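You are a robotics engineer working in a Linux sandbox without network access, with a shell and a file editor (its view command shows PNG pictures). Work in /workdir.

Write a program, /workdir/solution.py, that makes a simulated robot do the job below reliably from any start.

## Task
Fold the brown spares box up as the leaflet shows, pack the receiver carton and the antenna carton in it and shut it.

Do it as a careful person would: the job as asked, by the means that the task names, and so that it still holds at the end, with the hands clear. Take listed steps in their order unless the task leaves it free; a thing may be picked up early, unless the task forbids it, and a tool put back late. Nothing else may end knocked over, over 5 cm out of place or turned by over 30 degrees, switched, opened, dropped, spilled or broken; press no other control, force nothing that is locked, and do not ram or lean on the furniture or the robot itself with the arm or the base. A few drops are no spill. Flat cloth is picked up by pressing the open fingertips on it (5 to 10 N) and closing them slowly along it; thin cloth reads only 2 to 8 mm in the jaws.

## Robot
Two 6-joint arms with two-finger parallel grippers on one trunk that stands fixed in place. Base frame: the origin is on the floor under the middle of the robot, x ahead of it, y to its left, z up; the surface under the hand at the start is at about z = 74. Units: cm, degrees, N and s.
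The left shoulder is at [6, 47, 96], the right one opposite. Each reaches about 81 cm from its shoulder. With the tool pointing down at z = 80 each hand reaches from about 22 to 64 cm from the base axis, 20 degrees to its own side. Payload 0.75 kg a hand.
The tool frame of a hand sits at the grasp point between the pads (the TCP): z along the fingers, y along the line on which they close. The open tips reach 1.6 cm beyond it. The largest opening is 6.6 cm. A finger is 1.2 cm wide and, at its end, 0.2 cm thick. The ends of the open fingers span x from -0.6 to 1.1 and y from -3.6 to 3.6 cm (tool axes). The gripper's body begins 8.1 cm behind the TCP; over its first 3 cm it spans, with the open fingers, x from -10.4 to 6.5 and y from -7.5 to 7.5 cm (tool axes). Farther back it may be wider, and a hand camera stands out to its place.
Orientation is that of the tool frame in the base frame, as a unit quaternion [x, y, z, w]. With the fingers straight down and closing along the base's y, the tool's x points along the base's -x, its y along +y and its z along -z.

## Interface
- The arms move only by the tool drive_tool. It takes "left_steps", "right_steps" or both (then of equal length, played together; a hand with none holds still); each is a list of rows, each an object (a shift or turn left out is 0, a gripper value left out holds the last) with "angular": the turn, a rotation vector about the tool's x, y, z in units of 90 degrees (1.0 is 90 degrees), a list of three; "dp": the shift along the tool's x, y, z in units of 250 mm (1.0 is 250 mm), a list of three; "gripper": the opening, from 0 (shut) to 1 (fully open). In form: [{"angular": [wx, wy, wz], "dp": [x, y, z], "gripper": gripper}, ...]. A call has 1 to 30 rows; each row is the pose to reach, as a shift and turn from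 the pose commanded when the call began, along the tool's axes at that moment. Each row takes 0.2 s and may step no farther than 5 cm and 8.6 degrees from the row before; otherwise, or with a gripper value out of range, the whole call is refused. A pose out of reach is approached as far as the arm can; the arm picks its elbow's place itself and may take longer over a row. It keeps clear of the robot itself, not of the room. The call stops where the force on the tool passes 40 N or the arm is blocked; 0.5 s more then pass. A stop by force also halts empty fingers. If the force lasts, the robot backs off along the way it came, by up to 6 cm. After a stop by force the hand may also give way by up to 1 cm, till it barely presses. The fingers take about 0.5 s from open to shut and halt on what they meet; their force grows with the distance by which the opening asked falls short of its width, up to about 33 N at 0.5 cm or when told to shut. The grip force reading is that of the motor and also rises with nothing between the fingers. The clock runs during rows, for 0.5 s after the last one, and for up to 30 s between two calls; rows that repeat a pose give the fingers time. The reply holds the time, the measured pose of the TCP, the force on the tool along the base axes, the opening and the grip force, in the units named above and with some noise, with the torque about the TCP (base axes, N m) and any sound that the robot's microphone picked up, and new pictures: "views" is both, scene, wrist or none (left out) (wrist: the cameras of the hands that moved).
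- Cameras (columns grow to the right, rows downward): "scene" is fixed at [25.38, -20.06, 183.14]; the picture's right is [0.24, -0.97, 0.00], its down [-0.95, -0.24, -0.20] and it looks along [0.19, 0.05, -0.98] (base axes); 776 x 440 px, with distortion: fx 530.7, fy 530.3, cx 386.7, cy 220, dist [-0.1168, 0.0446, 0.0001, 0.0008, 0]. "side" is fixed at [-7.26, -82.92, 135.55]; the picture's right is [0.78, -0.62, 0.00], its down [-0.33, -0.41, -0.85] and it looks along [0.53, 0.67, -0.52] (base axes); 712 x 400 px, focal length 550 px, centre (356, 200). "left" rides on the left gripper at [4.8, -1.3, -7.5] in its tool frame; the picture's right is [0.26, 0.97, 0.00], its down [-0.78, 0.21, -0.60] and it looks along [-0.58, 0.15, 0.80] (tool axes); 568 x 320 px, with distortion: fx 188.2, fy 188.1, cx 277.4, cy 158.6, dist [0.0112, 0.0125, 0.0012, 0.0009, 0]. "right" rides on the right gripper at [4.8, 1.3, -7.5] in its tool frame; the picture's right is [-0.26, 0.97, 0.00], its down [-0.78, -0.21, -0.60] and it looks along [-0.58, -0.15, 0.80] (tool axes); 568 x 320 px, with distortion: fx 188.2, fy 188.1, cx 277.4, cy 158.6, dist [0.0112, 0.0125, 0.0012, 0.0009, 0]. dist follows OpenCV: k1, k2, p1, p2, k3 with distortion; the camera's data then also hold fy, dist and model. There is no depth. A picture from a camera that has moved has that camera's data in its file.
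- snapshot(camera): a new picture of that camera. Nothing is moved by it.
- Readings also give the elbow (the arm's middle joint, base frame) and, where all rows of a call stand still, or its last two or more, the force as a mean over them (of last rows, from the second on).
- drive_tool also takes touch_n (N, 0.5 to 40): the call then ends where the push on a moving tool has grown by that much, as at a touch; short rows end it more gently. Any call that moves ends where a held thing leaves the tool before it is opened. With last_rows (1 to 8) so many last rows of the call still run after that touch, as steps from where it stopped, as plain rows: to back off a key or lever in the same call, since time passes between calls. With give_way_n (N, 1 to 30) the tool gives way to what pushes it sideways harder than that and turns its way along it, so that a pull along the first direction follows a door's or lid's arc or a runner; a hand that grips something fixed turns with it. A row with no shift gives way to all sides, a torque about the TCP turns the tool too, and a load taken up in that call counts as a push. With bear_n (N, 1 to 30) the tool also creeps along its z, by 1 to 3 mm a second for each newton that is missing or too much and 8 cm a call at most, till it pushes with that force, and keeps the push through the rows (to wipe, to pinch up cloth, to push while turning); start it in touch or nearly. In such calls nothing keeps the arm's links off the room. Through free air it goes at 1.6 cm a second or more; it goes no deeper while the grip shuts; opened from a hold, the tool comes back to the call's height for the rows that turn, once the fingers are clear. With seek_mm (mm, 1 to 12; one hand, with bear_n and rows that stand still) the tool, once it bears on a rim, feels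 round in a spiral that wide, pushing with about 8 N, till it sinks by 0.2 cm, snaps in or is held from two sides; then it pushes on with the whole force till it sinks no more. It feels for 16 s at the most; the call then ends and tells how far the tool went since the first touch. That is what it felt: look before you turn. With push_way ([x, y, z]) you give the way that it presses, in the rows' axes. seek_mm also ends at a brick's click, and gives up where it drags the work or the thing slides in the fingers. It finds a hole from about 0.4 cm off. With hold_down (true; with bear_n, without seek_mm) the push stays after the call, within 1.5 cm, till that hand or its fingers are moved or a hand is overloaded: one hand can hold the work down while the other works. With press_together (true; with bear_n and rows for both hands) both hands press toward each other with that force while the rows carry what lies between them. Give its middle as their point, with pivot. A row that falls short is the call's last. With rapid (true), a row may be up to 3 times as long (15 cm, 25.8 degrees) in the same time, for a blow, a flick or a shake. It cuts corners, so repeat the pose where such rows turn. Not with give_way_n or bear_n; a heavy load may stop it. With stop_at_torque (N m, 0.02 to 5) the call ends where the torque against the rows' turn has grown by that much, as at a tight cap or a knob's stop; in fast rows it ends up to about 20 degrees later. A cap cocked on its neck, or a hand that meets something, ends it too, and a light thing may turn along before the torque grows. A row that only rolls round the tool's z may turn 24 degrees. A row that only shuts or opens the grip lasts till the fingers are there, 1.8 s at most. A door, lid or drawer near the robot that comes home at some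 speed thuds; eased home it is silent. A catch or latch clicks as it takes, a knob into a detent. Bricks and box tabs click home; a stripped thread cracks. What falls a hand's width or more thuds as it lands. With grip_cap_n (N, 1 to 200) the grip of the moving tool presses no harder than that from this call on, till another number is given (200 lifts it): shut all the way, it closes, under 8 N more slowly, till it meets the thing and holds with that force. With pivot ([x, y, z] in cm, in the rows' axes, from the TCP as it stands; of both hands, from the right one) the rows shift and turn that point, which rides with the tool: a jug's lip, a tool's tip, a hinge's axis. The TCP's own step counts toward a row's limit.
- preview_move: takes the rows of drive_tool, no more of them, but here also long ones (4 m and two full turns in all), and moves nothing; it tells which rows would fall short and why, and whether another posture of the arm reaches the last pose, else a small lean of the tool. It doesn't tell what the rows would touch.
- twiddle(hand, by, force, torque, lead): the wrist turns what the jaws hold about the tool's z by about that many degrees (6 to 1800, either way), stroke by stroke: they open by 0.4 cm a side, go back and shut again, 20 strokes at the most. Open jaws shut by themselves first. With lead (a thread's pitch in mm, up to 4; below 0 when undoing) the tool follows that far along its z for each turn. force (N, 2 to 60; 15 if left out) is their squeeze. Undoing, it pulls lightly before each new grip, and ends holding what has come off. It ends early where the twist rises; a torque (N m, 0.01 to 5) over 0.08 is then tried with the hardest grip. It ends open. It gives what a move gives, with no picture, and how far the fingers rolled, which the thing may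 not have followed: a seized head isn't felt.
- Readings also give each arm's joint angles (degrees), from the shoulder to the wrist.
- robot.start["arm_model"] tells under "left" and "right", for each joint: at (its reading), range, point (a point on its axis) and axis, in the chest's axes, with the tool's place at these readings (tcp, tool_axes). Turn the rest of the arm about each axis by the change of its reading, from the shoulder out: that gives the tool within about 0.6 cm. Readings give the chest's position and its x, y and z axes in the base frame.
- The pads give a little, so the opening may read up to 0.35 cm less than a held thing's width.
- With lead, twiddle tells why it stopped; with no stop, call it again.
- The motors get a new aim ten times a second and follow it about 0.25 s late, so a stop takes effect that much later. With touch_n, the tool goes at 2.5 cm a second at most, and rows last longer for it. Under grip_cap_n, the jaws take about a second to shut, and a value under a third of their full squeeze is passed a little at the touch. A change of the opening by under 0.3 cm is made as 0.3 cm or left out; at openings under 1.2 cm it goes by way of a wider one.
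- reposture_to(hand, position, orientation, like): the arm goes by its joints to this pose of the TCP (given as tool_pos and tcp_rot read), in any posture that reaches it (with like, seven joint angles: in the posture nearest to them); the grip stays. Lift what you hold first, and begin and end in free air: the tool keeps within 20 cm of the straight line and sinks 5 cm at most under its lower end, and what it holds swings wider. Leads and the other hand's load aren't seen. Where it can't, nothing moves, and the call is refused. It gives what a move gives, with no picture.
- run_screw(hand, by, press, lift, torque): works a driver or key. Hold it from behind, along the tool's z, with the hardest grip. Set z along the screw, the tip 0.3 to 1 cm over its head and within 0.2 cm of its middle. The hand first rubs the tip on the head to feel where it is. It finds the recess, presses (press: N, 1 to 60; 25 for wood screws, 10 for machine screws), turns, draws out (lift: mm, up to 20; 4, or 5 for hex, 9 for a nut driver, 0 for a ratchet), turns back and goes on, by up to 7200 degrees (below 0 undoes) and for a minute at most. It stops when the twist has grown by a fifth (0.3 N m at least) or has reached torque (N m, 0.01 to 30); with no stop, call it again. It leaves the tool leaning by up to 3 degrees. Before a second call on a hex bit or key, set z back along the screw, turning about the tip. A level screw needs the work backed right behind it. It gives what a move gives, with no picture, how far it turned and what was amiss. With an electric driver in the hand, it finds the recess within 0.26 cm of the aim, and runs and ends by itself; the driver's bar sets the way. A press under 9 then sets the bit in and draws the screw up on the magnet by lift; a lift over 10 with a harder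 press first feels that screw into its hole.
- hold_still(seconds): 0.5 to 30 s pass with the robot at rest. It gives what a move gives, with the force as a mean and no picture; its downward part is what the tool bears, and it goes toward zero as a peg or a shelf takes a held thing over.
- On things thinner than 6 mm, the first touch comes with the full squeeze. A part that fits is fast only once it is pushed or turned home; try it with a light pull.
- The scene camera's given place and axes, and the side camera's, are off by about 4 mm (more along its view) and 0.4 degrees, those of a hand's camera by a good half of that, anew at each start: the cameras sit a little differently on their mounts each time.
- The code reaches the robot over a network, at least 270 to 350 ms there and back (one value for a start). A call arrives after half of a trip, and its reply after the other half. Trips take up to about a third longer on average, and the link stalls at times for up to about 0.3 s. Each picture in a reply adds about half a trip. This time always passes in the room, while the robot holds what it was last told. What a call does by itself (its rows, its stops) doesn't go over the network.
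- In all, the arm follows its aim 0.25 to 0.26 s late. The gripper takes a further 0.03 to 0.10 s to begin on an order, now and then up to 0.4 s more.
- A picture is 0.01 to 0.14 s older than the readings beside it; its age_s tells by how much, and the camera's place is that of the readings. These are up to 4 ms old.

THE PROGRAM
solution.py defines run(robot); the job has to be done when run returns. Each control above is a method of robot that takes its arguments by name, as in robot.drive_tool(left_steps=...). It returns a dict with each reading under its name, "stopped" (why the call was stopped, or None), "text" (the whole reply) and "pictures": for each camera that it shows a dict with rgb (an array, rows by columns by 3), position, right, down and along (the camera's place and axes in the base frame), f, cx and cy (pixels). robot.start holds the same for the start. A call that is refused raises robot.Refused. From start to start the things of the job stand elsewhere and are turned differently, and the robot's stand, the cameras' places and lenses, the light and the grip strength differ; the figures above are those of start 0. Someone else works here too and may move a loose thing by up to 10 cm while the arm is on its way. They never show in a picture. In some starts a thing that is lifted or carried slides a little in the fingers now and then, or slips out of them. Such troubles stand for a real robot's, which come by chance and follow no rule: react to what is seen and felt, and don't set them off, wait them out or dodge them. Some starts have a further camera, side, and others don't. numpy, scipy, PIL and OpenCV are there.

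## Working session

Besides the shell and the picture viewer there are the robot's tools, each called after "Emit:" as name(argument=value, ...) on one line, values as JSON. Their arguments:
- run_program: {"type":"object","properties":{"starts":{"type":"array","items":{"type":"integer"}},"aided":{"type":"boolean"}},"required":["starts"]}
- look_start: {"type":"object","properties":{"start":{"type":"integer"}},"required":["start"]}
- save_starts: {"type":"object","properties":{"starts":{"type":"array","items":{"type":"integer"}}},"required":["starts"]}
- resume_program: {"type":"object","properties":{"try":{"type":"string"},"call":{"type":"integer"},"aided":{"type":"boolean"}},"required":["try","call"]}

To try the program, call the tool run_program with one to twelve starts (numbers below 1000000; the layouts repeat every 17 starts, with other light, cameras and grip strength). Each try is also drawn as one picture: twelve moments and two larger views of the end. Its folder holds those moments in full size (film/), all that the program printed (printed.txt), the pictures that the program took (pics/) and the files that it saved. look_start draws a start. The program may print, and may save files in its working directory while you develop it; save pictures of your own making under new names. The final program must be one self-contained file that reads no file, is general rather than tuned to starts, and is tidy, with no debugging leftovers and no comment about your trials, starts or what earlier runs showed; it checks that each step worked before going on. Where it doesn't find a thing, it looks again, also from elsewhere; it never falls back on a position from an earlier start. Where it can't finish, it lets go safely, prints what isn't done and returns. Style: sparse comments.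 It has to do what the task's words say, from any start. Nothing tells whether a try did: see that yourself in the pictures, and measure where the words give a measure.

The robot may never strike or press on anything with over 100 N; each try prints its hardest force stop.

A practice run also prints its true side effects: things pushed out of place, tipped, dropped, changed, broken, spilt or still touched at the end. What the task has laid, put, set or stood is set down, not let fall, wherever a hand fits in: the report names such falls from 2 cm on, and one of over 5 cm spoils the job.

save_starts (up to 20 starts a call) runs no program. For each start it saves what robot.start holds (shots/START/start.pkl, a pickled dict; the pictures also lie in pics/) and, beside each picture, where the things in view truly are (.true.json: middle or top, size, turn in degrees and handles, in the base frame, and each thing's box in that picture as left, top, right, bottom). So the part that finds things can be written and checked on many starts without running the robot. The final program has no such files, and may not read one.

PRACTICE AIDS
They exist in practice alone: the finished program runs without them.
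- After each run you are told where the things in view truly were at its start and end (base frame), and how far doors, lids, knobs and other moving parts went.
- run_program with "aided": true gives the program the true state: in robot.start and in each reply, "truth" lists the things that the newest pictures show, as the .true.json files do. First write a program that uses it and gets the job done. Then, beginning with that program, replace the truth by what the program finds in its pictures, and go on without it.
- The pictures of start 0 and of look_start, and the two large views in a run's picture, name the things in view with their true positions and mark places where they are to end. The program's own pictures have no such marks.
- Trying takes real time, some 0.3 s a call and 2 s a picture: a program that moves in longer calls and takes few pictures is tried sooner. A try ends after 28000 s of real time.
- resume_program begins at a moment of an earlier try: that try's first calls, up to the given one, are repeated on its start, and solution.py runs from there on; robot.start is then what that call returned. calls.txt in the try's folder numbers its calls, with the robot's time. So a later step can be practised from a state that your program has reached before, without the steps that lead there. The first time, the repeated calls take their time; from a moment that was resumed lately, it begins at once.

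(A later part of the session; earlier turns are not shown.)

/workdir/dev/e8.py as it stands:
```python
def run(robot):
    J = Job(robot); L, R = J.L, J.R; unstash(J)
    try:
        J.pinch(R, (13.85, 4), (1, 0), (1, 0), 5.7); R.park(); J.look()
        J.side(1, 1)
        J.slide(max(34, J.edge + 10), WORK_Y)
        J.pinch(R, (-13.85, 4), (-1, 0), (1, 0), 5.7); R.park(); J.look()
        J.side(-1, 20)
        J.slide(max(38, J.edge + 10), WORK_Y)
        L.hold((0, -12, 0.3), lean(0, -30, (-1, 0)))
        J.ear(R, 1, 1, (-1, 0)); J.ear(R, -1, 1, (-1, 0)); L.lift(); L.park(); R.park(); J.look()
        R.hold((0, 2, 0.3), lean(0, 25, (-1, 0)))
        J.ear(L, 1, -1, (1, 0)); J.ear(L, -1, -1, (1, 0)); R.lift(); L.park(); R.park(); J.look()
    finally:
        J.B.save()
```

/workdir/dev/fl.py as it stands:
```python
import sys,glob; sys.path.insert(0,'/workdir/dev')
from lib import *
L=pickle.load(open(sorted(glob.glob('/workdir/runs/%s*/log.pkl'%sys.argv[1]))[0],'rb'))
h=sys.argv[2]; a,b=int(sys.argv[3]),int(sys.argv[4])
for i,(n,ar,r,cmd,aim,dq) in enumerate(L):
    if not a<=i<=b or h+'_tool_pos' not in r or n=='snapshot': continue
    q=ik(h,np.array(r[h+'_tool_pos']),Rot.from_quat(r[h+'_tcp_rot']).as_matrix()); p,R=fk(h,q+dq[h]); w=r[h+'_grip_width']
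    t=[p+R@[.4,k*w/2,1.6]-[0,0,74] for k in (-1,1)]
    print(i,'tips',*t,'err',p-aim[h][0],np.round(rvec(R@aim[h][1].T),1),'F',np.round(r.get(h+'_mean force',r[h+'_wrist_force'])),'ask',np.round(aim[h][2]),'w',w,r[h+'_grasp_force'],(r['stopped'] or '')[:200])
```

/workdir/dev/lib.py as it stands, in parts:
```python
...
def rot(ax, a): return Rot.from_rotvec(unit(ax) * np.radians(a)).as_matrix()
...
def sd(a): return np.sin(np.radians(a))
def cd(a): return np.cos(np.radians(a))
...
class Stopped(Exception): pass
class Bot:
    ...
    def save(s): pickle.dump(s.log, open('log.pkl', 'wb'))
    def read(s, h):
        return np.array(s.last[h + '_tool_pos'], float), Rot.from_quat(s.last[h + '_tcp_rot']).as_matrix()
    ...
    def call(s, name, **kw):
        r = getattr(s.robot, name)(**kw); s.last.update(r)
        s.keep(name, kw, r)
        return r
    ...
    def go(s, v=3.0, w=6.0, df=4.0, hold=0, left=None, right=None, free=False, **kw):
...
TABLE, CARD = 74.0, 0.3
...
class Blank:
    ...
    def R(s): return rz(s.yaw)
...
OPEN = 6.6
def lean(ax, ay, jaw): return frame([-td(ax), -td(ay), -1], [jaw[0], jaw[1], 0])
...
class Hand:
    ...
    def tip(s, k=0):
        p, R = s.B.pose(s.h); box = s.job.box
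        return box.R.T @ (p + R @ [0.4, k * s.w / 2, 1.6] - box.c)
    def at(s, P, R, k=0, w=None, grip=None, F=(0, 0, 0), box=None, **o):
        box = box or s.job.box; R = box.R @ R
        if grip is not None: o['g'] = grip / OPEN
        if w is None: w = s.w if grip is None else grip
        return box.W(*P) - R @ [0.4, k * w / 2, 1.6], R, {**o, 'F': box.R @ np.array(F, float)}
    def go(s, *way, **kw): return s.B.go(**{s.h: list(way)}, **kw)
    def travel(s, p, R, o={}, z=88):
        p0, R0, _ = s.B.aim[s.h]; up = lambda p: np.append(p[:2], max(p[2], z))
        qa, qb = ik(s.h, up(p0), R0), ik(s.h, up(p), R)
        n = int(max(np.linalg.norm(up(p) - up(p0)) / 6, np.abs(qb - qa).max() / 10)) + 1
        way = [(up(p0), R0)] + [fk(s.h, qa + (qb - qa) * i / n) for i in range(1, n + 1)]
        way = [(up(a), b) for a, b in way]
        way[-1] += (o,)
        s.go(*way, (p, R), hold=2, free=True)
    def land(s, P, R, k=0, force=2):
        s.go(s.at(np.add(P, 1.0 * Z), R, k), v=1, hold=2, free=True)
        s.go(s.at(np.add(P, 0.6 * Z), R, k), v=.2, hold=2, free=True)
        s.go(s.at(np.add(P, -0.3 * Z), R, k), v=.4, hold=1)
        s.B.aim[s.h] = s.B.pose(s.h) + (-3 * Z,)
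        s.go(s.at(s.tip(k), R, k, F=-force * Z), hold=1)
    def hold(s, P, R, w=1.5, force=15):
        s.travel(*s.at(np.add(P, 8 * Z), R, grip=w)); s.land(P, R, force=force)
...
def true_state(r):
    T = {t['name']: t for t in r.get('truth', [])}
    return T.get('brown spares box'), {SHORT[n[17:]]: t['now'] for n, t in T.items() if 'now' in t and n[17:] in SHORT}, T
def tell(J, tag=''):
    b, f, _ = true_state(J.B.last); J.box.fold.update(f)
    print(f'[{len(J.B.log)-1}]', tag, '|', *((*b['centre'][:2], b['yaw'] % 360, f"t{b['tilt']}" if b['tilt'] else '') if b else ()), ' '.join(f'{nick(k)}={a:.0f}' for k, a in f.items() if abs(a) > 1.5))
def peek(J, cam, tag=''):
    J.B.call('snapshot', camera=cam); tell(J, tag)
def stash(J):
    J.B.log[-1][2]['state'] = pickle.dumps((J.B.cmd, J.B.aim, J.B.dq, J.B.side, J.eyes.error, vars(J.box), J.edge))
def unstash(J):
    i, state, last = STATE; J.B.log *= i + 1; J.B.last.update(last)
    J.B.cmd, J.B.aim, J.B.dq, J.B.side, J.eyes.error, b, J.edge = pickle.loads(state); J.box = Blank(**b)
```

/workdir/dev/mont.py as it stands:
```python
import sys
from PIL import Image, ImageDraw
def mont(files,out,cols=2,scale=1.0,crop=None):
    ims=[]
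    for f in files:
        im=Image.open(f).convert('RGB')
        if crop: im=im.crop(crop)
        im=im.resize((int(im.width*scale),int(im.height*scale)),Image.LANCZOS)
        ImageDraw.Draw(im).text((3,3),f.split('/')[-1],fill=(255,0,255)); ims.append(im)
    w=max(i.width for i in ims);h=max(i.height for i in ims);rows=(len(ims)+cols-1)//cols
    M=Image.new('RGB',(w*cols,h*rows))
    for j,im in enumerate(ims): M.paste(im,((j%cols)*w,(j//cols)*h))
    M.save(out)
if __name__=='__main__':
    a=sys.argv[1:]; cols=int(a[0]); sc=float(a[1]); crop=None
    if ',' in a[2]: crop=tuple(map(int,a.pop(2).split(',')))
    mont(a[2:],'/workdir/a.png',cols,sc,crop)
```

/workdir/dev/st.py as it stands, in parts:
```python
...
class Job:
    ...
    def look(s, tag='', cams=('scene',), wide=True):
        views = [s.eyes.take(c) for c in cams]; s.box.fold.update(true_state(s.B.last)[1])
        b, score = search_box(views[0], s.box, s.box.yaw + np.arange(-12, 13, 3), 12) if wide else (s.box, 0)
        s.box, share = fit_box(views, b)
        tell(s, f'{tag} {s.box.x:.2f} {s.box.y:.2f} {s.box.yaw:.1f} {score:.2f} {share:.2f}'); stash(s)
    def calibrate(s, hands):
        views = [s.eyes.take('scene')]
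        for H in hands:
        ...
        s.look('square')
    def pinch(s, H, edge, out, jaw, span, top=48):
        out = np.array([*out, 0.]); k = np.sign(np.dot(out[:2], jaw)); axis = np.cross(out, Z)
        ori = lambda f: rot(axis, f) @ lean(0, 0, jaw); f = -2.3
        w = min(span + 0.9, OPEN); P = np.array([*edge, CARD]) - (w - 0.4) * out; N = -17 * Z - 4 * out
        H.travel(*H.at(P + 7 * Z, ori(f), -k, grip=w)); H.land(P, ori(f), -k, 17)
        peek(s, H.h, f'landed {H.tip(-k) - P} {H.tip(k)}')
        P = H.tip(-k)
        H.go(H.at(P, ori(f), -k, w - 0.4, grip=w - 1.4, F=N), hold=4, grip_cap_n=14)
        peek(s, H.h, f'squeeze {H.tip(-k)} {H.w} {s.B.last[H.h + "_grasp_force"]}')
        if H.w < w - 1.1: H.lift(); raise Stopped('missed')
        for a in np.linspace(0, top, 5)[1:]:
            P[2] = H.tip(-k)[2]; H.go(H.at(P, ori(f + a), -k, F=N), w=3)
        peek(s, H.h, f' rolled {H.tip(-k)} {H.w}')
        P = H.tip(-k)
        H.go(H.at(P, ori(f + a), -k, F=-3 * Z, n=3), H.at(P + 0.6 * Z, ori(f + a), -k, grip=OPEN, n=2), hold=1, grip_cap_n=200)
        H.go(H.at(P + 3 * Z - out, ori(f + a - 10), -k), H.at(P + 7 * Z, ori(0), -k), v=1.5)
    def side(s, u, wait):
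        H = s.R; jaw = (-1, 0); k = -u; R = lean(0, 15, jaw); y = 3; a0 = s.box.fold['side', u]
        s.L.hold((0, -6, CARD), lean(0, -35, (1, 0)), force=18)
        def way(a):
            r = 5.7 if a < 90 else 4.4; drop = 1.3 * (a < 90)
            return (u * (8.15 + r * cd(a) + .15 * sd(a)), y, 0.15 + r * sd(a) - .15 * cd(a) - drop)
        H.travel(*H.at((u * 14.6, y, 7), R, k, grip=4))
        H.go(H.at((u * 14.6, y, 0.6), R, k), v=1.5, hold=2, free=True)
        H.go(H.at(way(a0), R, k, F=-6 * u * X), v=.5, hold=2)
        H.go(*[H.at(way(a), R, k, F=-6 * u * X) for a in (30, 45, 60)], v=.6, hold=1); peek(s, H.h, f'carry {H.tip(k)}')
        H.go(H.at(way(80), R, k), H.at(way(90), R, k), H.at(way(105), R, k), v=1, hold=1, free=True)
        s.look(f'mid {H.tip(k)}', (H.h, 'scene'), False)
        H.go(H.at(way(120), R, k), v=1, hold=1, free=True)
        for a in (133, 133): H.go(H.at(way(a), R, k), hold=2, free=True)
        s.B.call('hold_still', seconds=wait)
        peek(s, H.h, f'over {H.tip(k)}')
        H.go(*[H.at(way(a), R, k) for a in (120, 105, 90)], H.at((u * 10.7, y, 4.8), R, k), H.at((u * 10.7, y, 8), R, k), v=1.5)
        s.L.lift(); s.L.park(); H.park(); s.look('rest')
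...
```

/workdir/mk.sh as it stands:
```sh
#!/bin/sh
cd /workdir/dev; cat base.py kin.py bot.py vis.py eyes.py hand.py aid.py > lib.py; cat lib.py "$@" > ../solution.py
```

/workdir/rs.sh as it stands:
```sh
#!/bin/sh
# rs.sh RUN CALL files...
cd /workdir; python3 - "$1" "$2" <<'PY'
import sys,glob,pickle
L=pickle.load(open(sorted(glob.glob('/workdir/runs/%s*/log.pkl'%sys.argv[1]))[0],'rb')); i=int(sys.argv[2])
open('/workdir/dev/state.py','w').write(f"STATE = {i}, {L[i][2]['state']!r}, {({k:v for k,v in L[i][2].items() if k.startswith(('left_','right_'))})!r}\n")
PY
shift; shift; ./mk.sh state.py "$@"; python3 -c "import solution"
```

Emit:
resume_program(try="runs/017_start10", call=77, aided=true)

```text
start 10: the program ran to its end; ended at 624 s after 170 calls; force stops 0; side effects: none; picture: runs/018_start10/film.png
truly, at the start (base frame, cm): brown spares box middle [40.5, 1.8, 74.1], turned 164.0 degrees; receiver carton middle [33.3, 29.1, 74.8], turned -5.0 degrees; brown spares box inside top [40.5, 1.6, 74.3], turned 164.0 degrees; antenna carton middle [49.5, 30.0, 74.8], turned -103.0 degrees; brown spares box back wall middle [37.4, -9.3, 74.1], turned to -0.0 degrees (shut 90.0, open 0.0); brown spares box right back ear middle [26.9, -6.0, 74.1], turned to 0.0 degrees (shut 90.0, open 0.0); brown spares box right side middle [29.9, 4.8, 74.1], turned to -0.0 degrees (shut 90.0, open 0.0); brown spares box left back ear middle [48.0, -12.1, 74.1], turned to 0.0 degrees (shut 90.0, open 0.0); brown spares box left side middle [51.1, -1.3, 74.1], turned to -0.0 degrees (shut 90.0, open 0.0); brown spares box lid middle [34.3, -19.9, 74.1], turned to 0.0 degrees (shut 90.0, open 0.0); brown spares box right lid wing middle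 [24.7, -17.5, 74.1], turned to 0.0 degrees (shut 90.0, open 0.0); brown spares box front wall middle [43.7, 12.8, 74.1], turned to -0.0 degrees (shut 90.0, open 0.0); brown spares box right front ear middle [33.1, 15.6, 74.1], turned to -0.0 degrees (shut 90.0, open 0.0); brown spares box wall top middle [44.6, 15.9, 74.1], turned to -0.0 degrees (shut 90.0, open 0.0); brown spares box left lid wing middle [43.8, -23.0, 74.1], turned to 0.0 degrees (shut 90.0, open 0.0); brown spares box left front ear middle [54.2, 9.5, 74.1], turned to -0.0 degrees (shut 90.0, open 0.0)
truly, at the end (base frame, cm): brown spares box middle [41.2, -18.1, 74.2], turned 3.0 degrees; receiver carton middle [33.3, 29.1, 74.8], turned -5.0 degrees; brown spares box inside top [41.2, -17.9, 74.3], turned 3.0 degrees; antenna carton middle [49.5, 30.0, 74.8], turned -103.0 degrees; brown spares box left front ear middle [30.8, -29.9, 74.4], turned to 0.4 degrees (shut 90.0, open 0.0); brown spares box inner wall middle [42.1, -35.9, 74.2], turned to -0.0 degrees (shut 90.0, open 0.0); brown spares box wall top middle [42.0, -32.8, 74.2], turned to 0.2 degrees (shut 90.0, open 0.0); brown spares box front wall middle [41.8, -29.6, 74.2], turned to -0.0 degrees (shut 90.0, open 0.0); orange t-shirt middle [48.4, -67.2, 78.0], its own corners (two of the hem, then the upper outer ends) [[49.3, -55.4, 74.2], [50.2, -68.3, 74.2], [38.0, -57.1, 74.2], [55.4, -59.9, 74.1]], the middle of its top edge [46.0, -80.5, 74.5], 13% lying open; grey cell spacer middle [54.0, 48.5, 75.0], turned -90.0 degrees; brown spares box left side middle [30.2, -18.7, 74.3], turned to 3.9 degrees (shut 90.0, open 0.0); brown spares box lid flap middle [39.6, 14.5, 76.9], turned to 25.5 degrees (shut 90.0, open 0.0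); brown spares box right front ear middle [52.5, -28.8, 75.4], turned to 0.2 degrees (shut 90.0, open 0.0); blue pack lid middle [62.7, 48.5, 75.7], turned -90.0 degrees
truly, parts that move: brown spares box back wall turns from 90 (shut) to 0 (open) degrees: -0 at the start, -2.2 to 18.9 on the way, 1.8 at the end; brown spares box right back ear turns from 90 (shut) to 0 (open) degrees: 0 at the start, -2.5 to 0.3 on the way, 0.2 at the end; brown spares box right side turns from 90 (shut) to 0 (open) degrees: -0 at the start, -0 to 134.9 on the way, 26.1 at the end; brown spares box left back ear turns from 90 (shut) to 0 (open) degrees: 0 at the start, 0 to 1.8 on the way, 1.2 at the end; brown spares box left side turns from 90 (shut) to 0 (open) degrees: -0 at the start, -0 to 13.8 on the way, 3.9 at the end; brown spares box lid turns from 90 (shut) to 0 (open) degrees: 0 at the start, -0.9 to 23.9 on the way, 2.9 at the end; brown spares box right lid wing turns from 90 (shut) to 0 (open) degrees: 0 at the start, 0 to 0.9 on the way, 0.1 at the end; brown spares box front wall turns from 90 (shut) to 0 (open) degrees: -0 at the start, -0.1 to 0.2 on the way, -0 at the end
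[84] landed [ 0.04  0.17 -0.06] [14.27  4.15 -0.02] | 39.5 -7.9 177.0  
[86] squeeze [7.74 4.16 0.23] 6.08 12.5 | 39.4 -7.9 177.0  
[91]  rolled [8.09 4.06 0.41] 5.34 | 39.7 -7.9 177.0  SN=49
[96]  39.52 -7.84 176.9 0.72 0.75 | 39.6 -7.8 177.0  
[108] carry [11.71  3.    3.57] | 39.8 -7.8 178.0  SN=49
[111] mid [8.06 2.69 4.37] 39.71 -7.84 177.6 0.00 0.39 | 39.8 -7.8 178.0  SN=90
[116] over [5.04 3.05 3.49] | 39.8 -7.8 178.0  SN=135
[123] rest 39.73 -7.81 177.7 0.77 0.84 | 39.8 -7.8 178.0  
[133] slid 34.24 -7.74 179.7 0.64 0.75 | 34.3 -7.7 180.0  
[140] landed [ 0.04 -0.   -0.1 ] [-14.17   4.06  -0.07] | 34.3 -7.7 180.0  SN=76
[142] squeeze [-7.62  4.02  0.21] 6.18 13.1 | 34.4 -7.7 180.0  SN=76
[147]  rolled [-7.83  4.12  0.36] 5.14 | 34.0 -7.8 180.0  SF=4 SN=76
[152]  35.74 -19.71 180.0 0.16 0.17 | 30.6 -38.3 96.0 t61 SF=4 bac=18 WF=2 SN=75 lid=24 ENb=-2
[164] carry [-9.96  2.68  2.93] | 54.6 -24.5 15.0  SF=3 bac=3 lid=6 SN=74 fla=26
[167] mid [-7.14  3.07  4.2 ] 35.78 -19.74 180.3 0.00 0.09 | 54.6 -24.5 15.0  SF=3 bac=3 lid=6 fla=26 SN=74
[172] over [-5.2   2.89  3.71] | 54.6 -24.5 15.0  SF=3 bac=3 lid=6 fla=26 SN=74
[179] rest 46.89 -15.71 193.1 0.20 0.17 | 54.6 -24.5 15.0  SF=3
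[190] slid 42.17 -3.17 190.1 0.40 0.29 | 46.1 -17.6 13.0  SF=4 fla=26
[200] ear [-0.12  0.14 -0.12] | 46.1 -17.6 13.0 t2 fla=26 SF=4 bac=2 EFb=2 SN=74
[203] ear [ 0.18 -0.02 -0.32] | 46.1 -17.6 13.0 t2 fla=26 EFb=2 bac=2 SF=4 SN=74
[208] ear [ 1.36 -0.15 -1.77] | 41.0 -18.4 3.0 t1 fla=26 SN=26 SF=4
[211] ear [ 0.06 -0.03 -0.05] | 41.0 -18.4 3.0 t1 fla=26 SN=26 SF=4
[218]  39.45 -3.36 180.2 0.50 0.36 | 41.0 -18.4 3.0  SF=4 fla=26
[229] ear [-0.1  0.  -0.1] | 41.2 -18.1 3.0 t2 lid=2 fla=26 SF=4 SN=26
[232] ear [ 0.04 -0.01  0.01] | 41.2 -18.1 3.0 t2 lid=2 fla=26 SF=4 SN=26
[237] ear [-0.24 -0.26 -0.1 ] | 41.2 -18.1 3.0 t2 lid=2 fla=26 SF=4 SN=26
[240] ear [ 0.05 -0.03 -0.01] | 41.2 -18.1 3.0 t2 lid=2 SF=4 fla=26 SN=26
[247]  39.65 -2.97 179.5 0.51 0.37 | 41.2 -18.1 3.0  SF=4 fla=26
```

```bash
cd /workdir; python3 dev/fl.py 018 right 138 151 2>&1 | cut -c1-170; ls runs/018_start10/pics | grep png | head -20 | tr '\n' ' '; cd runs/018_start10/pics; f=$(ls *_right.png); set -- $f; cd /workdir; python3 dev/mont.py 3 2.2 130,30,420,250 $(ls runs/018_start10/pics/*_right.png | sed -n '2,4p;8,10p')
```

```text
138 tips [ 48.4  -11.8   -0.05] [ 41.81 -11.77   0.23] err [-0.04  0.    0.22] [0.2 0.2 0. ] F [-6. -6.  7.] ask [0. 0. 0.] w 6.59 0.5 
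139 tips [ 48.38 -11.87  -0.07] [ 41.83 -11.78   0.2 ] err [ 0.01 -0.04 -0.04] [ 0.1  0.1 -0.5] F [-2. -1. 20.] ask [  0.   0. -17.] w 6.56 0.0 
141 tips [ 48.01 -11.9   -0.02] [ 41.83 -11.8    0.21] err [-0.   -0.06  0.02] [ 0.1 -0.1 -0.7] F [10.  6. 15.] ask [ -4.   0. -17.] w 6.18 13.1 
143 tips [ 47.85 -11.9    1.27] [ 41.83 -11.8    0.25] err [-0.03 -0.06  0.03] [ 0.   0.  -0.7] F [10.  6. 15.] ask [ -4.   0. -17.] w 6.11 12.0 
144 tips [ 46.98 -11.94   2.23] [ 42.09 -11.91   0.29] err [-0.13 -0.12 -0.12] [-0.4  0.1 -0.3] F [ 6.  5. 13.] ask [ -4.   0. -17.] w 5.26 0.0 
145 tips [ 46.37 -11.95   3.24] [ 42.05 -11.91   0.34] err [ 0.19 -0.13  0.03] [-0.1 -0.2 -0.3] F [ 6.  4. 13.] ask [ -4.   0. -17.] w 5.2 0.1 
146 tips [ 45.62 -11.94   4.06] [ 42.05 -11.9    0.36] err [ 0.19 -0.12  0.01] [-0.  -0.3 -0.3] F [ 4.  2. 19.] ask [ -4.   0. -17.] w 5.14 0.1 
148 tips [ 46.98 -12.41   5.35] [ 42.39 -12.34   0.63] err [ 0.34 -0.44 -0.34] [-0.4 -0.1 -1. ] F [-0. -0. -5.] ask [0. 0. 0.] w 6.59 0.1 
149 tips [ 48.9  -12.34   7.34] [ 42.31 -12.25   7.28] err [ 0.25 -0.38 -0.05] [ 0.1 -0.5 -0.6] F [-7. -6.  1.] ask [0. 0. 0.] w 6.59 0.2 
150 tips [ 27.23 -49.33  26.22] [ 27.23 -42.74  26.33] err [-0.39 -0.06 -0.12] [ 0.9 -0.7  0. ] F [5. 0. 1.] ask [0. 0. 0.] w 6.59 0.0 
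151 tips [ 27.19 -49.33  26.21] [ 27.21 -42.74  26.32] err [-0.42 -0.06 -0.13] [ 0.9 -0.6 -0.1] F [6. 0. 1.] ask [0. 0. 0.] w 6.59 0.0 
104_scene.png 112_right.png 114_right.png 120_right.png 126_scene.png 140_right.png 142_right.png 143_scene.png 148_right.png 156_scene.png 167_scene.png 174_right.png 177_right.png 182_right.png 188_scene.png 201_right.png 203_right.png 204_scene.png 210_right.png 217_scene.png 
```

View /workdir/a.png

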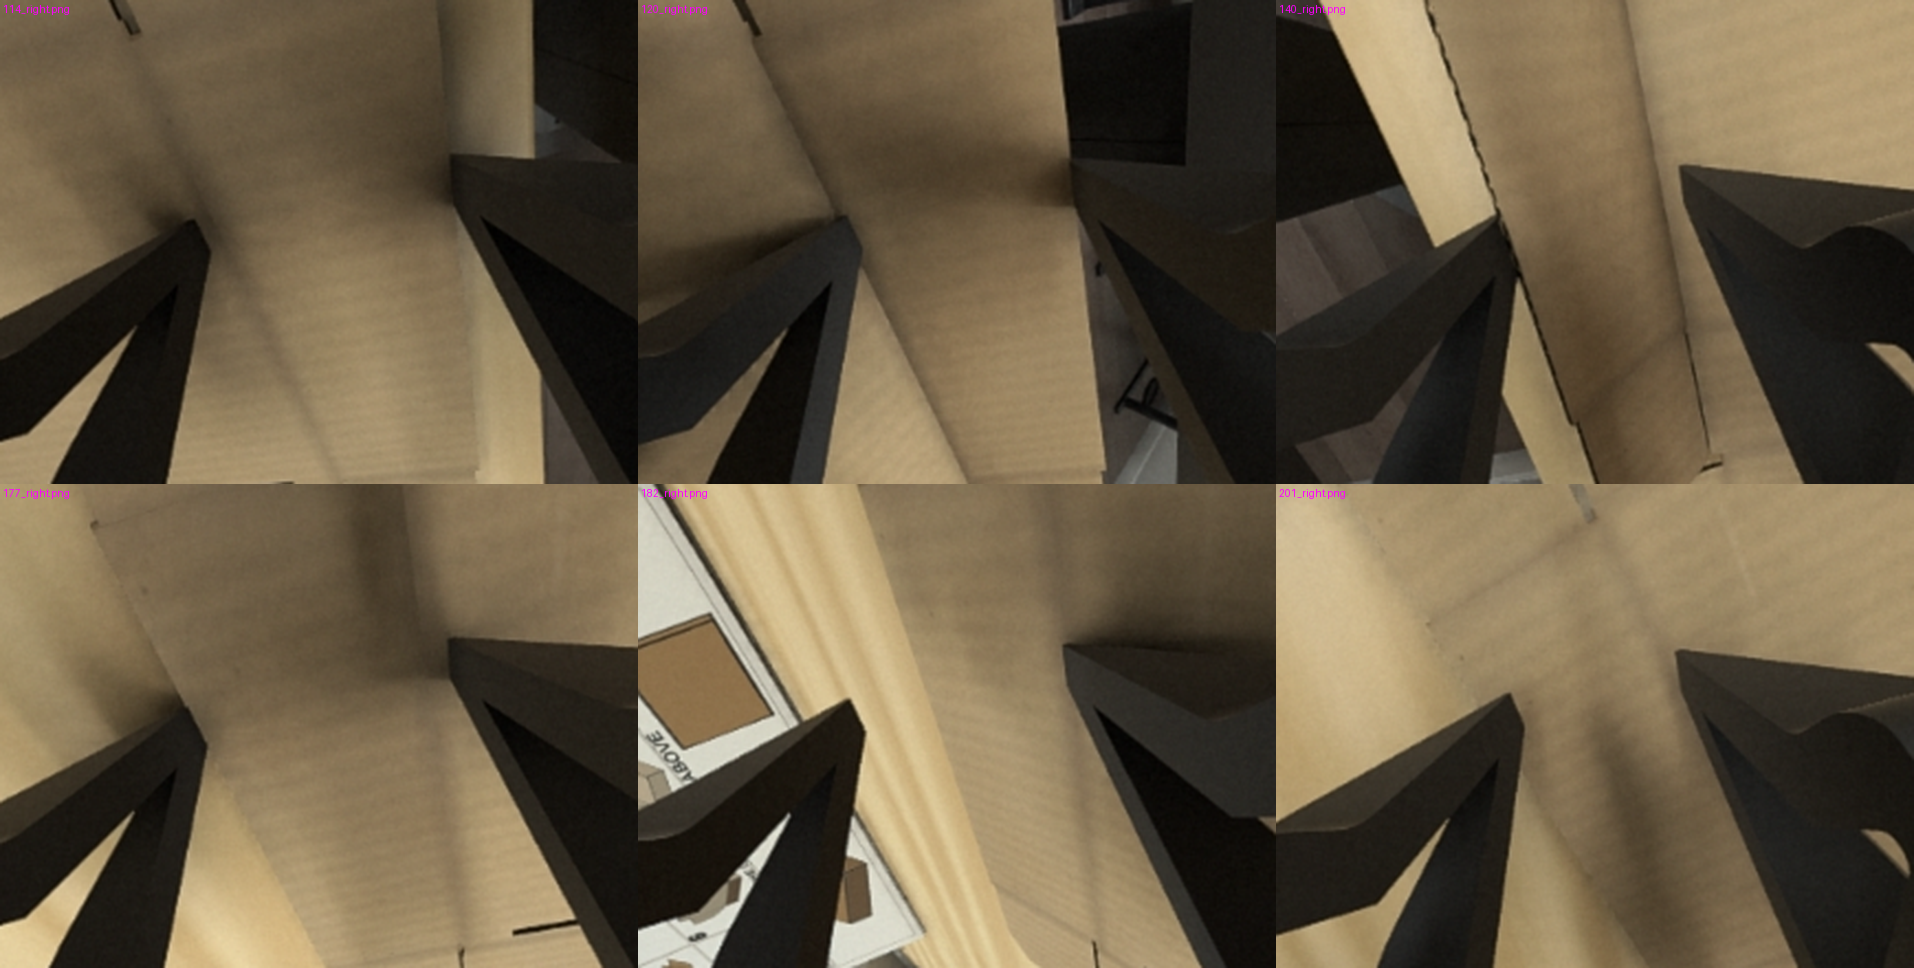

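```bash
cd /workdir
cat > dev/e9.py <<'EOF'
def probe(s, H, edge, out, jaw, span, S, press, bias, f=-2.8):
    out = np.array([*out, 0.]); k = np.sign(np.dot(out[:2], jaw)); axis = np.cross(out, Z)
    ori = lambda f: rot(axis, f) @ lean(0, 0, jaw)
    w = min(span + 0.9, OPEN); P = np.array([*edge, CARD]) - (w - 0.2) * out; N = -press * Z - bias * out
    H.travel(*H.at(P + 7 * Z, ori(f), -k, grip=w)); H.land(P, ori(f), -k, press)
    P = H.tip(-k)
    H.go(H.at(P, ori(f), -k, w - 0.2, grip=w - 1.0, F=N), hold=4, grip_cap_n=S)
    for a in (0, 3, 6, 9, 12, 15, 18, 21, 24, 30, 36):
        P[2] = H.tip(-k)[2]; r = H.go(H.at(P, ori(f + a), -k, F=N), w=3, hold=2)
        g = r[H.h + '_grasp_force']; tq = axis @ s.box.R.T @ r[H.h + '_ft_torque']; F = s.box.R.T @ r.get(H.h + '_mean force', r[H.h + '_wrist_force'])
        r = s.B.call('snapshot', camera=H.h); b, fold, _ = true_state(r)
        print(a, H.tip(-k)[[0, 2]], H.tip(k)[[0, 2]], H.w, g, f'tq {tq:.2f}', np.round(F[[0, 2]]), b['centre'][0], fold.get(('side', -1)))
        if g < 3: break
    P = H.tip(-k)
    H.go(H.at(P, ori(f + a), -k, F=-3 * Z, n=3), H.at(P + 0.6 * Z, ori(f + a), -k, grip=OPEN, n=2), hold=1, grip_cap_n=200)
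    H.go(H.at(P + 3 * Z - out, ori(f + a - 10), -k), H.at(P + 7 * Z, ori(0), -k), v=1.5)
    peek(s, H.h, 'up')
def run(robot):
    J = Job(robot); L, R = J.L, J.R; unstash(J)
    try:
        probe(J, R, (-13.85, 4), (-1, 0), (1, 0), 5.7, 18, 19, 4)
    finally:
        J.B.save()
EOF
./rs.sh 018 133 st.py e9.py; grep -n snapshot runs/018_start10/calls.txt | sed -n '1,3p;28,40p' | tr '\n' ';'
```

```text
3:3 8.8 s snapshot;4:4 12.6 s snapshot;6:6 18.9 s snapshot;110:110 281.9 s snapshot;111:111 282.4 s snapshot;116:116 289.5 s snapshot;123:123 310.8 s snapshot;133:133 336.0 s snapshot;140:140 351.8 s snapshot;142:142 354.2 s snapshot;147:147 362.1 s snapshot;152:152 374.3 s snapshot;164:164 405.9 s snapshot;166:166 408.5 s snapshot;167:167 409.1 s snapshot;172:172 435.3 s snapshot;
```

Emit:
resume_program(try="runs/018_start10", call=133, aided=true)

```text
start 10: the program ran to its end; ended at 382 s after 32 calls; force stops 0; side effects: none; picture: runs/019_start10/film.png
truly, at the start (base frame, cm): brown spares box middle [40.5, 1.8, 74.1], turned 164.0 degrees; receiver carton middle [33.3, 29.1, 74.8], turned -5.0 degrees; brown spares box inside top [40.5, 1.6, 74.3], turned 164.0 degrees; antenna carton middle [49.5, 30.0, 74.8], turned -103.0 degrees; brown spares box back wall middle [37.4, -9.3, 74.1], turned to -0.0 degrees (shut 90.0, open 0.0); brown spares box right back ear middle [26.9, -6.0, 74.1], turned to 0.0 degrees (shut 90.0, open 0.0); brown spares box right side middle [29.9, 4.8, 74.1], turned to -0.0 degrees (shut 90.0, open 0.0); brown spares box left back ear middle [48.0, -12.1, 74.1], turned to 0.0 degrees (shut 90.0, open 0.0); brown spares box left side middle [51.1, -1.3, 74.1], turned to -0.0 degrees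 (shut 90.0, open 0.0); brown spares box lid middle [34.3, -19.9, 74.1], turned to 0.0 degrees (shut 90.0, open 0.0); brown spares box right lid wing middle [24.7, -17.5, 74.1], turned to 0.0 degrees (shut 90.0, open 0.0); brown spares box front wall middle [43.7, 12.8, 74.1], turned to -0.0 degrees (shut 90.0, open 0.0); brown spares box right front ear middle [33.1, 15.6, 74.1], turned to -0.0 degrees (shut 90.0, open 0.0); brown spares box wall top middle [44.6, 15.9, 74.1], turned to -0.0 degrees (shut 90.0, open 0.0); brown spares box left lid wing middle [43.8, -23.0, 74.1], turned to 0.0 degrees (shut 90.0, open 0.0); brown spares box left front ear middle [54.2, 9.5, 74.1], turned to -0.0 degrees (shut 90.0, open 0.0)
truly, at the end (base frame, cm): brown spares box middle [34.1, -7.9, 74.1], turned 179.0 degrees; receiver carton middle [33.3, 29.1, 74.8], turned -5.0 degrees; brown spares box inside top [34.1, -8.1, 74.3], turned 179.0 degrees; antenna carton middle [49.5, 30.0, 74.8], turned -103.0 degrees; brown spares box left side middle [45.0, -8.1, 74.9], turned to 15.7 degrees (shut 90.0, open 0.0); brown spares box left back ear middle [44.8, -19.3, 74.9], turned to 0.2 degrees (shut 90.0, open 0.0); brown spares box back wall middle [33.9, -19.4, 74.2], turned to 0.0 degrees (shut 90.0, open 0.0); brown spares box left front ear middle [45.2, 3.2, 74.9], turned to 0.2 degrees (shut 90.0, open 0.0); brown spares box left lid wing middle [43.6, -30.9, 74.2], turned to 0.3 degrees (shut 90.0, open 0.0); brown spares box front wall middle [34.3, 3.6, 74.2], turned to 0.2 degrees (shut 90.0, open 0.0); brown spares box right side middle [25.3, -7.7, 76.9], turned to 76.3 degrees (shut 90.0, open 0.0); brown spares box right back ear middle [25.0, -19.0,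 76.9], turned to -1.2 degrees (shut 90.0, open 0.0); brown spares box wall top middle [34.4, 6.8, 74.2], turned to 0.3 degrees (shut 90.0, open 0.0); brown spares box lid middle [33.7, -30.4, 74.2], turned to -0.0 degrees (shut 90.0, open 0.0); brown spares box right front ear middle [25.4, 3.5, 76.9], turned to -1.2 degrees (shut 90.0, open 0.0); brown spares box inner wall middle [34.4, 10.0, 74.2], turned to -0.0 degrees (shut 90.0, open 0.0)
truly, parts that move: brown spares box back wall turns from 90 (shut) to 0 (open) degrees: -0 at the start, -0 to 0.2 on the way, 0 at the end; brown spares box right back ear turns from 90 (shut) to 0 (open) degrees: 0 at the start, -1.3 to 0.2 on the way, -1.2 at the end; brown spares box right side turns from 90 (shut) to 0 (open) degrees: -0 at the start, -0 to 134.9 on the way, 76.3 at the end; brown spares box left back ear turns from 90 (shut) to 0 (open) degrees: 0 at the start, 0 to 0.2 on the way, 0.2 at the end; brown spares box left side turns from 90 (shut) to 0 (open) degrees: -0 at the start, -0 to 38.6 on the way, 15.7 at the end; brown spares box lid turns from 90 (shut) to 0 (open) degrees: 0 at the start, -0.2 to 0 on the way, -0 at the end; brown spares box right lid wing turns from 90 (shut) to 0 (open) degrees: 0 at the start, 0 to 0.4 on the way, 0.4 at the end; brown spares box front wall turns from 90 (shut) to 0 (open) degrees: -0 at the start, -0 to 0.2 on the way, 0.2 at the end
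0 [-7.6   0.22] [-13.72  -0.07] 6.13 13.2 tq -0.22 [-11.  17.] 34.3 0.1
3 [-7.53  0.2 ] [-13.64   0.2 ] 6.11 13.8 tq -0.50 [-10.  15.] 34.2 3.0
6 [-7.5   0.24] [-13.59   0.55] 6.1 12.1 tq -0.56 [-9. 15.] 34.2 6.3
9 [-7.46  0.22] [-13.53   0.84] 6.1 12.8 tq -0.61 [-10.  16.] 34.2 9.4
12 [-7.47  0.22] [-13.45   1.17] 6.06 11.8 tq -0.64 [-8. 16.] 34.2 12.8
15 [-7.47  0.24] [-13.39   1.46] 6.05 12.2 tq -0.62 [-8. 16.] 34.2 15.8
18 [-7.46  0.25] [-13.28   1.82] 6.03 10.8 tq -0.60 [-8. 16.] 34.1 19.5
21 [-7.48  0.26] [-13.18   2.12] 6.0 10.5 tq -0.58 [-8. 16.] 34.1 22.5
24 [-7.56  0.28] [-13.07   2.38] 5.9 7.3 tq -0.53 [-7. 16.] 34.1 25.4
30 [-7.53  0.29] [-12.75   2.98] 5.87 6.2 tq -0.50 [-7. 16.] 34.1 32.2
36 [-7.57  0.32] [-12.41   3.52] 5.81 4.9 tq -0.45 [-6. 16.] 34.1 38.6
[165] up | 34.1 -7.9 179.0  SF=16 SN=76
```

```bash
cd /workdir
python3 - <<'EOF'
p='/workdir/dev/st.py'; s=open(p).read()
a=s.index("    def pinch"); b=s.index("    def side")
s=s[:a]+'''    def pinch(s, H, edge, out, jaw, span, top=42):
        out = np.array([*out, 0.]); k = np.sign(np.dot(out[:2], jaw)); axis = np.cross(out, Z)
        w = min(span + 0.9, OPEN); ori = lambda a: rot(axis, a - np.degrees(0.33 / w)) @ lean(0, 0, jaw)
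        P = np.array([*edge, CARD]) - (w - 0.3) * out; N = -19 * Z - 4 * out
        H.travel(*H.at(P + 7 * Z, ori(0), -k, grip=w)); H.land(P, ori(0), -k, 19)
        P = H.tip(-k)
        H.go(H.at(P, ori(0), -k, w - 0.35, grip=w - 1.05, F=N), hold=4, grip_cap_n=11)
        log = []
        for a in np.arange(6, top + 1, 6):
            P[2] = H.tip(-k)[2]; r = H.go(H.at(P, ori(a), -k, F=N), w=3, hold=1)
            log.append((H.w, r[H.h + '_grasp_force']))
            if r[H.h + '_grasp_force'] < 1.5: break
        peek(s, H.h, f' rolled {H.tip(-k)} {log}')
        P = H.tip(-k)
        H.go(H.at(P, ori(a), -k, F=-3 * Z, n=3), H.at(P + 0.6 * Z, ori(a), -k, grip=OPEN, n=2), hold=1, grip_cap_n=200)
        H.go(H.at(P + 3 * Z - out, ori(a - 10), -k), H.at(P + 7 * Z, ori(0), -k), v=1.5)
'''+s[b:]
s=s.replace("        tell(s, f'{tag} {s.box.x:.2f} {s.box.y:.2f} {s.box.yaw:.1f} {score:.2f} {share:.2f}'); stash(s)\n","        tell(s, f'{tag} {s.box.x:.2f} {s.box.y:.2f} {s.box.yaw:.1f} {score:.2f} {share:.2f}'); stash(s)\n        if share < 0.25: raise Stopped('lost')\n")
open(p,'w').write(s)
p='/workdir/dev/e8.py'; s=open(p).read()
a=s.index("        J.pinch(R, (13.85"); b=s.index("        J.pinch(R, (-13.85")
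open(p,'w').write(s[:a]+s[b:])
EOF
./rs.sh 018 133 st.py e8.py
```

```text
(no output)
```

Emit:
resume_program(try="runs/018_start10", call=133, aided=true)

```text
start 10: the program crashed; ended at 411 s after 35 calls; force stops 0; side effects: spares box is still touched; picture: runs/020_start10/film.png
truly, at the start (base frame, cm): brown spares box middle [40.5, 1.8, 74.1], turned 164.0 degrees; receiver carton middle [33.3, 29.1, 74.8], turned -5.0 degrees; brown spares box inside top [40.5, 1.6, 74.3], turned 164.0 degrees; antenna carton middle [49.5, 30.0, 74.8], turned -103.0 degrees; brown spares box back wall middle [37.4, -9.3, 74.1], turned to -0.0 degrees (shut 90.0, open 0.0); brown spares box right back ear middle [26.9, -6.0, 74.1], turned to 0.0 degrees (shut 90.0, open 0.0); brown spares box right side middle [29.9, 4.8, 74.1], turned to -0.0 degrees (shut 90.0, open 0.0); brown spares box left back ear middle [48.0, -12.1, 74.1], turned to 0.0 degrees (shut 90.0, open 0.0); brown spares box left side middle [51.1, -1.3, 74.1], turned to -0.0 degrees (shut 90.0, open 0.0); brown spares box lid middle [34.3, -19.9, 74.1], turned to 0.0 degrees (shut 90.0, open 0.0); brown spares box right lid wing middle [24.7, -17.5, 74.1], turned to 0.0 degrees (shut 90.0, open 0.0); brown spares box front wall middle [43.7, 12.8, 74.1], turned to -0.0 degrees (shut 90.0, open 0.0); brown spares box right front ear middle [33.1, 15.6, 74.1], turned to -0.0 degrees (shut 90.0, open 0.0); brown spares box wall top middle [44.6, 15.9, 74.1], turned to -0.0 degrees (shut 90.0, open 0.0); brown spares box left lid wing middle [43.8, -23.0, 74.1], turned to 0.0 degrees (shut 90.0, open 0.0); brown spares box left front ear middle [54.2, 9.5, 74.1], turned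 to -0.0 degrees (shut 90.0, open 0.0)
truly, at the end (base frame, cm): brown spares box middle [34.1, -7.9, 74.1], turned 177.0 degrees; receiver carton middle [33.3, 29.1, 74.8], turned -5.0 degrees; brown spares box inside top [34.1, -8.1, 74.3], turned 177.0 degrees; antenna carton middle [49.5, 30.0, 74.8], turned -103.0 degrees; brown spares box front wall middle [34.6, 3.6, 74.1], turned to 0.0 degrees (shut 90.0, open 0.0); brown spares box left side middle [45.0, -8.4, 75.0], turned to 16.6 degrees (shut 90.0, open 0.0); brown spares box wall top middle [34.7, 6.8, 74.2], turned to 0.3 degrees (shut 90.0, open 0.0); brown spares box right front ear middle [25.7, 3.7, 76.9], turned to -1.1 degrees (shut 90.0, open 0.0); brown spares box left back ear middle [44.5, -19.6, 75.0], turned to 0.2 degrees (shut 90.0, open 0.0); brown spares box inner wall middle [34.9, 9.9, 74.2], turned to -0.0 degrees (shut 90.0, open 0.0); brown spares box back wall middle [33.6, -19.4, 74.1], turned to 0.0 degrees (shut 90.0, open 0.0); brown spares box right side middle [25.3, -7.5, 76.9], turned to 76.2 degrees (shut 90.0, open 0.0); brown spares box left front ear middle [45.5, 2.9, 75.0], turned to 0.1 degrees (shut 90.0, open 0.0); brown spares box right back ear middle [24.7, -18.8, 76.9], turned to -1.2 degrees (shut 90.0, open 0.0); brown spares box lid middle [33.1, -30.4, 74.1], turned to -0.0 degrees (shut 90.0, open 0.0); brown spares box left lid wing middle [43.0, -31.2, 74.2], turned to 0.3 degrees (shut 90.0, open 0.0)
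truly, parts that move: brown spares box back wall turns from 90 (shut) to 0 (open) degrees: -0 at the start, -0 to 0.2 on the way, 0 at the end; brown spares box right back ear turns from 90 (shut) to 0 (open) degrees: 0 at the start, -1.3 to 0 on the way, -1.2 at the end; brown spares box right side turns from 90 (shut) to 0 (open) degrees: -0 at the start, -0 to 76.3 on the way, 76.2 at the end; brown spares box left back ear turns from 90 (shut) to 0 (open) degrees: 0 at the start, 0 to 0.2 on the way, 0.2 at the end; brown spares box left side turns from 90 (shut) to 0 (open) degrees: -0 at the start, -0 to 38.8 on the way, 16.6 at the end; brown spares box lid turns from 90 (shut) to 0 (open) degrees: 0 at the start, -0.2 to 0 on the way, -0 at the end; brown spares box right lid wing turns from 90 (shut) to 0 (open) degrees: 0 at the start, 0 to 0.4 on the way, 0.4 at the end; brown spares box front wall turns from 90 (shut) to 0 (open) degrees: -0 at the start, -0 to 0.1 on the way, 0 at the end
[148]  rolled [-8.07  3.84  0.33] [(6.1, 9.6), (6.06, 11.2), (6.03, 9.6), (5.98, 8.1), (5.9, 5.8), (5.82, 4.3), (5.28, 0.0)] | 34.3 -7.7 179.0  SF=17 SN=76
[153]  34.32 -7.69 179.3 0.59 0.64 | 34.4 -7.7 179.0  
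[165] carry [-9.48  2.36  2.72] | 34.1 -7.9 177.0  SF=17 SN=76
[168] mid [-7.13  3.22  3.92] 34.03 -7.99 177.5 0.00 0.18 | 34.1 -7.9 177.0  SF=17 SN=76
Traceback (most recent call last):
  File "solution.py", line 486, in run
    J.side(-1, 20)
    ~~~~~~^^^^^^^^
  File "solution.py", line 461, in side
    s.look(f'mid {H.tip(k)}', (H.h, 'scene'), False)
    ~~~~~~^^^^^^^^^^^^^^^^^^^^^^^^^^^^^^^^^^^^^^^^^^
  File "solution.py", line 406, in look
    if share < 0.25: raise Stopped('lost')
                     ^^^^^^^^^^^^^^^^^^^^^
<run_path>.Stopped: lost
```

```bash
cd /workdir; python3 dev/fl.py 020 right 160 166 2>&1 | cut -c1-170; echo;  python3 dev/fl.py 018 right 104 108 2>&1 | cut -c1-170; python3 dev/fl.py 020 left 156 160 2>&1 | cut -c1-170
```

```text
160 tips [ 45.14 -12.89  13.36] [ 49.13 -12.69  13.45] err [ 0.22 -0.19 -0.29] [-0.3 -0.1 -0.1] F [-7. -6. -0.] ask [0. 0. 0.] w 4.0 0.0 
161 tips [ 45.18 -11.1    6.61] [ 49.18 -11.18   6.59] err [ 0.3  -0.26 -0.39] [-0.7  0.3 -0.5] F [0. 0. 2.] ask [0. 0. 0.] w 4.0 0.1 
162 tips [ 45.1  -10.87   0.86] [ 49.08 -10.93   0.88] err [ 0.21 -0.05  0.27] [ 0.4 -0.3 -0. ] F [ 1. -0.  4.] ask [0. 0. 0.] w 3.98 0.0 
163 tips [ 44.1  -10.82   0.51] [ 48.13 -10.88   0.52] err [ 0.17 -0.01  0.17] [ 0.2 -0.2 -0. ] F [12.  3.  2.] ask [-6.  0.  0.] w 4.03 1.6 
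164 tips [ 39.77 -10.25   2.8 ] [ 43.77 -10.17   2.72] err [-1.57  0.63 -0.94] [-1.2  1.2  1.8] F [ 8.  5. -4.] ask [-6.  0.  0.] w 4.0 0.0 
166 tips [ 37.41 -10.95   3.94] [ 41.41 -11.     3.92] err [-0.02 -0.2  -0.5 ] [-0.6  0.2  0. ] F [ 7.  5. -4.] ask [0. 0. 0.] w 4.0 0.2 

104 tips [ 25.02 -10.26   6.75] [ 29.01 -10.5    6.74] err [ 0.24 -0.22 -0.24] [-0.6  0.2 -0.3] F [1. 1. 2.] ask [0. 0. 0.] w 4.0 0.0 
105 tips [24.95 -9.96  0.71] [ 28.92 -10.19   0.71] err [0.15 0.08 0.11] [-0.  -0.  -0.1] F [-1. -1.  6.] ask [0. 0. 0.] w 3.98 0.0 
106 tips [ 26.68 -10.23   2.74] [ 30.84 -10.37   2.72] err [-0.57  0.01 -0.3 ] [-0.7  0.2  1.2] F [-10.  -3.  -2.] ask [ 6. -0.  0.] w 4.16 5.0 
107 tips [ 27.66 -10.2    3.57] [ 31.84 -10.35   3.56] err [-0.56  0.08 -0.14] [-0.4  0.1  1. ] F [-12.  -2.   1.] ask [ 6. -0.  0.] w 4.18 3.9 
156 tips [35.25 -1.74  1.19] [33.78 -1.72  1.19] err [ 0.12 -0.04 -0.11] [0.2 0.  0.1] F [-4.  5.  4.] ask [0. 0. 0.] w 1.47 0.1 
157 tips [35.32 -1.78  1.02] [33.85 -1.77  1.02] err [ 0.18 -0.08  0.12] [ 0.  -0.1  0.3] F [-2.  3.  3.] ask [0. 0. 0.] w 1.47 0.0 
158 tips [35.34 -2.11  0.84] [33.85 -2.09  0.83] err [ 0.19 -0.39  0.81] [-0.9 -0.2  0.1] F [-5.  7. 11.] ask [0. 0. 0.] w 1.49 0.3 
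159 tips [35.34 -2.15  0.8 ] [33.87 -2.12  0.79] err [ 0.01 -0.03 -0.04] [-0.2 -0.2 -0.3] F [-1.  2. 18.] ask [  0.   0. -18.] w 1.47 0.1 
160 tips [35.34 -2.15  0.79] [33.87 -2.12  0.79] err [ 0.01 -0.03 -0.04] [-0.1 -0.2 -0.3] F [ 0.  2. 20.] ask [  0.   0. -18.] w 1.47 0.1 
```

```bash
cd /workdir; cat > dev/e9.py <<'EOF'
def run(robot):
    J = s = Job(robot); L, R = J.L, J.R; unstash(J)
    try:
        u = -1; H = s.R; jaw = (-1, 0); k = -u; R = lean(0, 15, jaw); y = 3; a0 = 17
        s.L.hold((0, -6, CARD), lean(0, -35, (1, 0)), force=18)
        def way(a):
            r = 5.7 if a < 90 else 4.4; drop = 1.3 * (a < 90)
            return (u * (8.15 + r * cd(a) + .15 * sd(a)), y, 0.15 + r * sd(a) - .15 * cd(a) - drop)
        H.travel(*H.at((u * 14.6, y, 7), R, k, grip=4))
        H.go(H.at((u * 14.6, y, 0.6), R, k), v=1.5, hold=2, free=True)
        for a in (17, 21, 25, 29, 33, 37, 41, 50, 60):
            r = H.go(H.at(way(a), R, k, F=-6 * u * X), v=.5, hold=2)
            F = s.box.R.T @ r.get(H.h + '_mean force', r[H.h + '_wrist_force']); g = r[H.h + '_grasp_force']
            r = s.B.call('snapshot', camera=H.h); b, fold, _ = true_state(r); t = fold.get(('side', -1), 0)
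            print(a, H.tip(k), H.w, g, np.round(F), b['centre'][:2], b['yaw'], t, np.array([8.15 + 5.7 * cd(t), 0.15 + 5.7 * sd(t)]))
    finally:
        J.B.save()
EOF
./rs.sh 020 153 st.py e9.py
```

```text
(no output)
```

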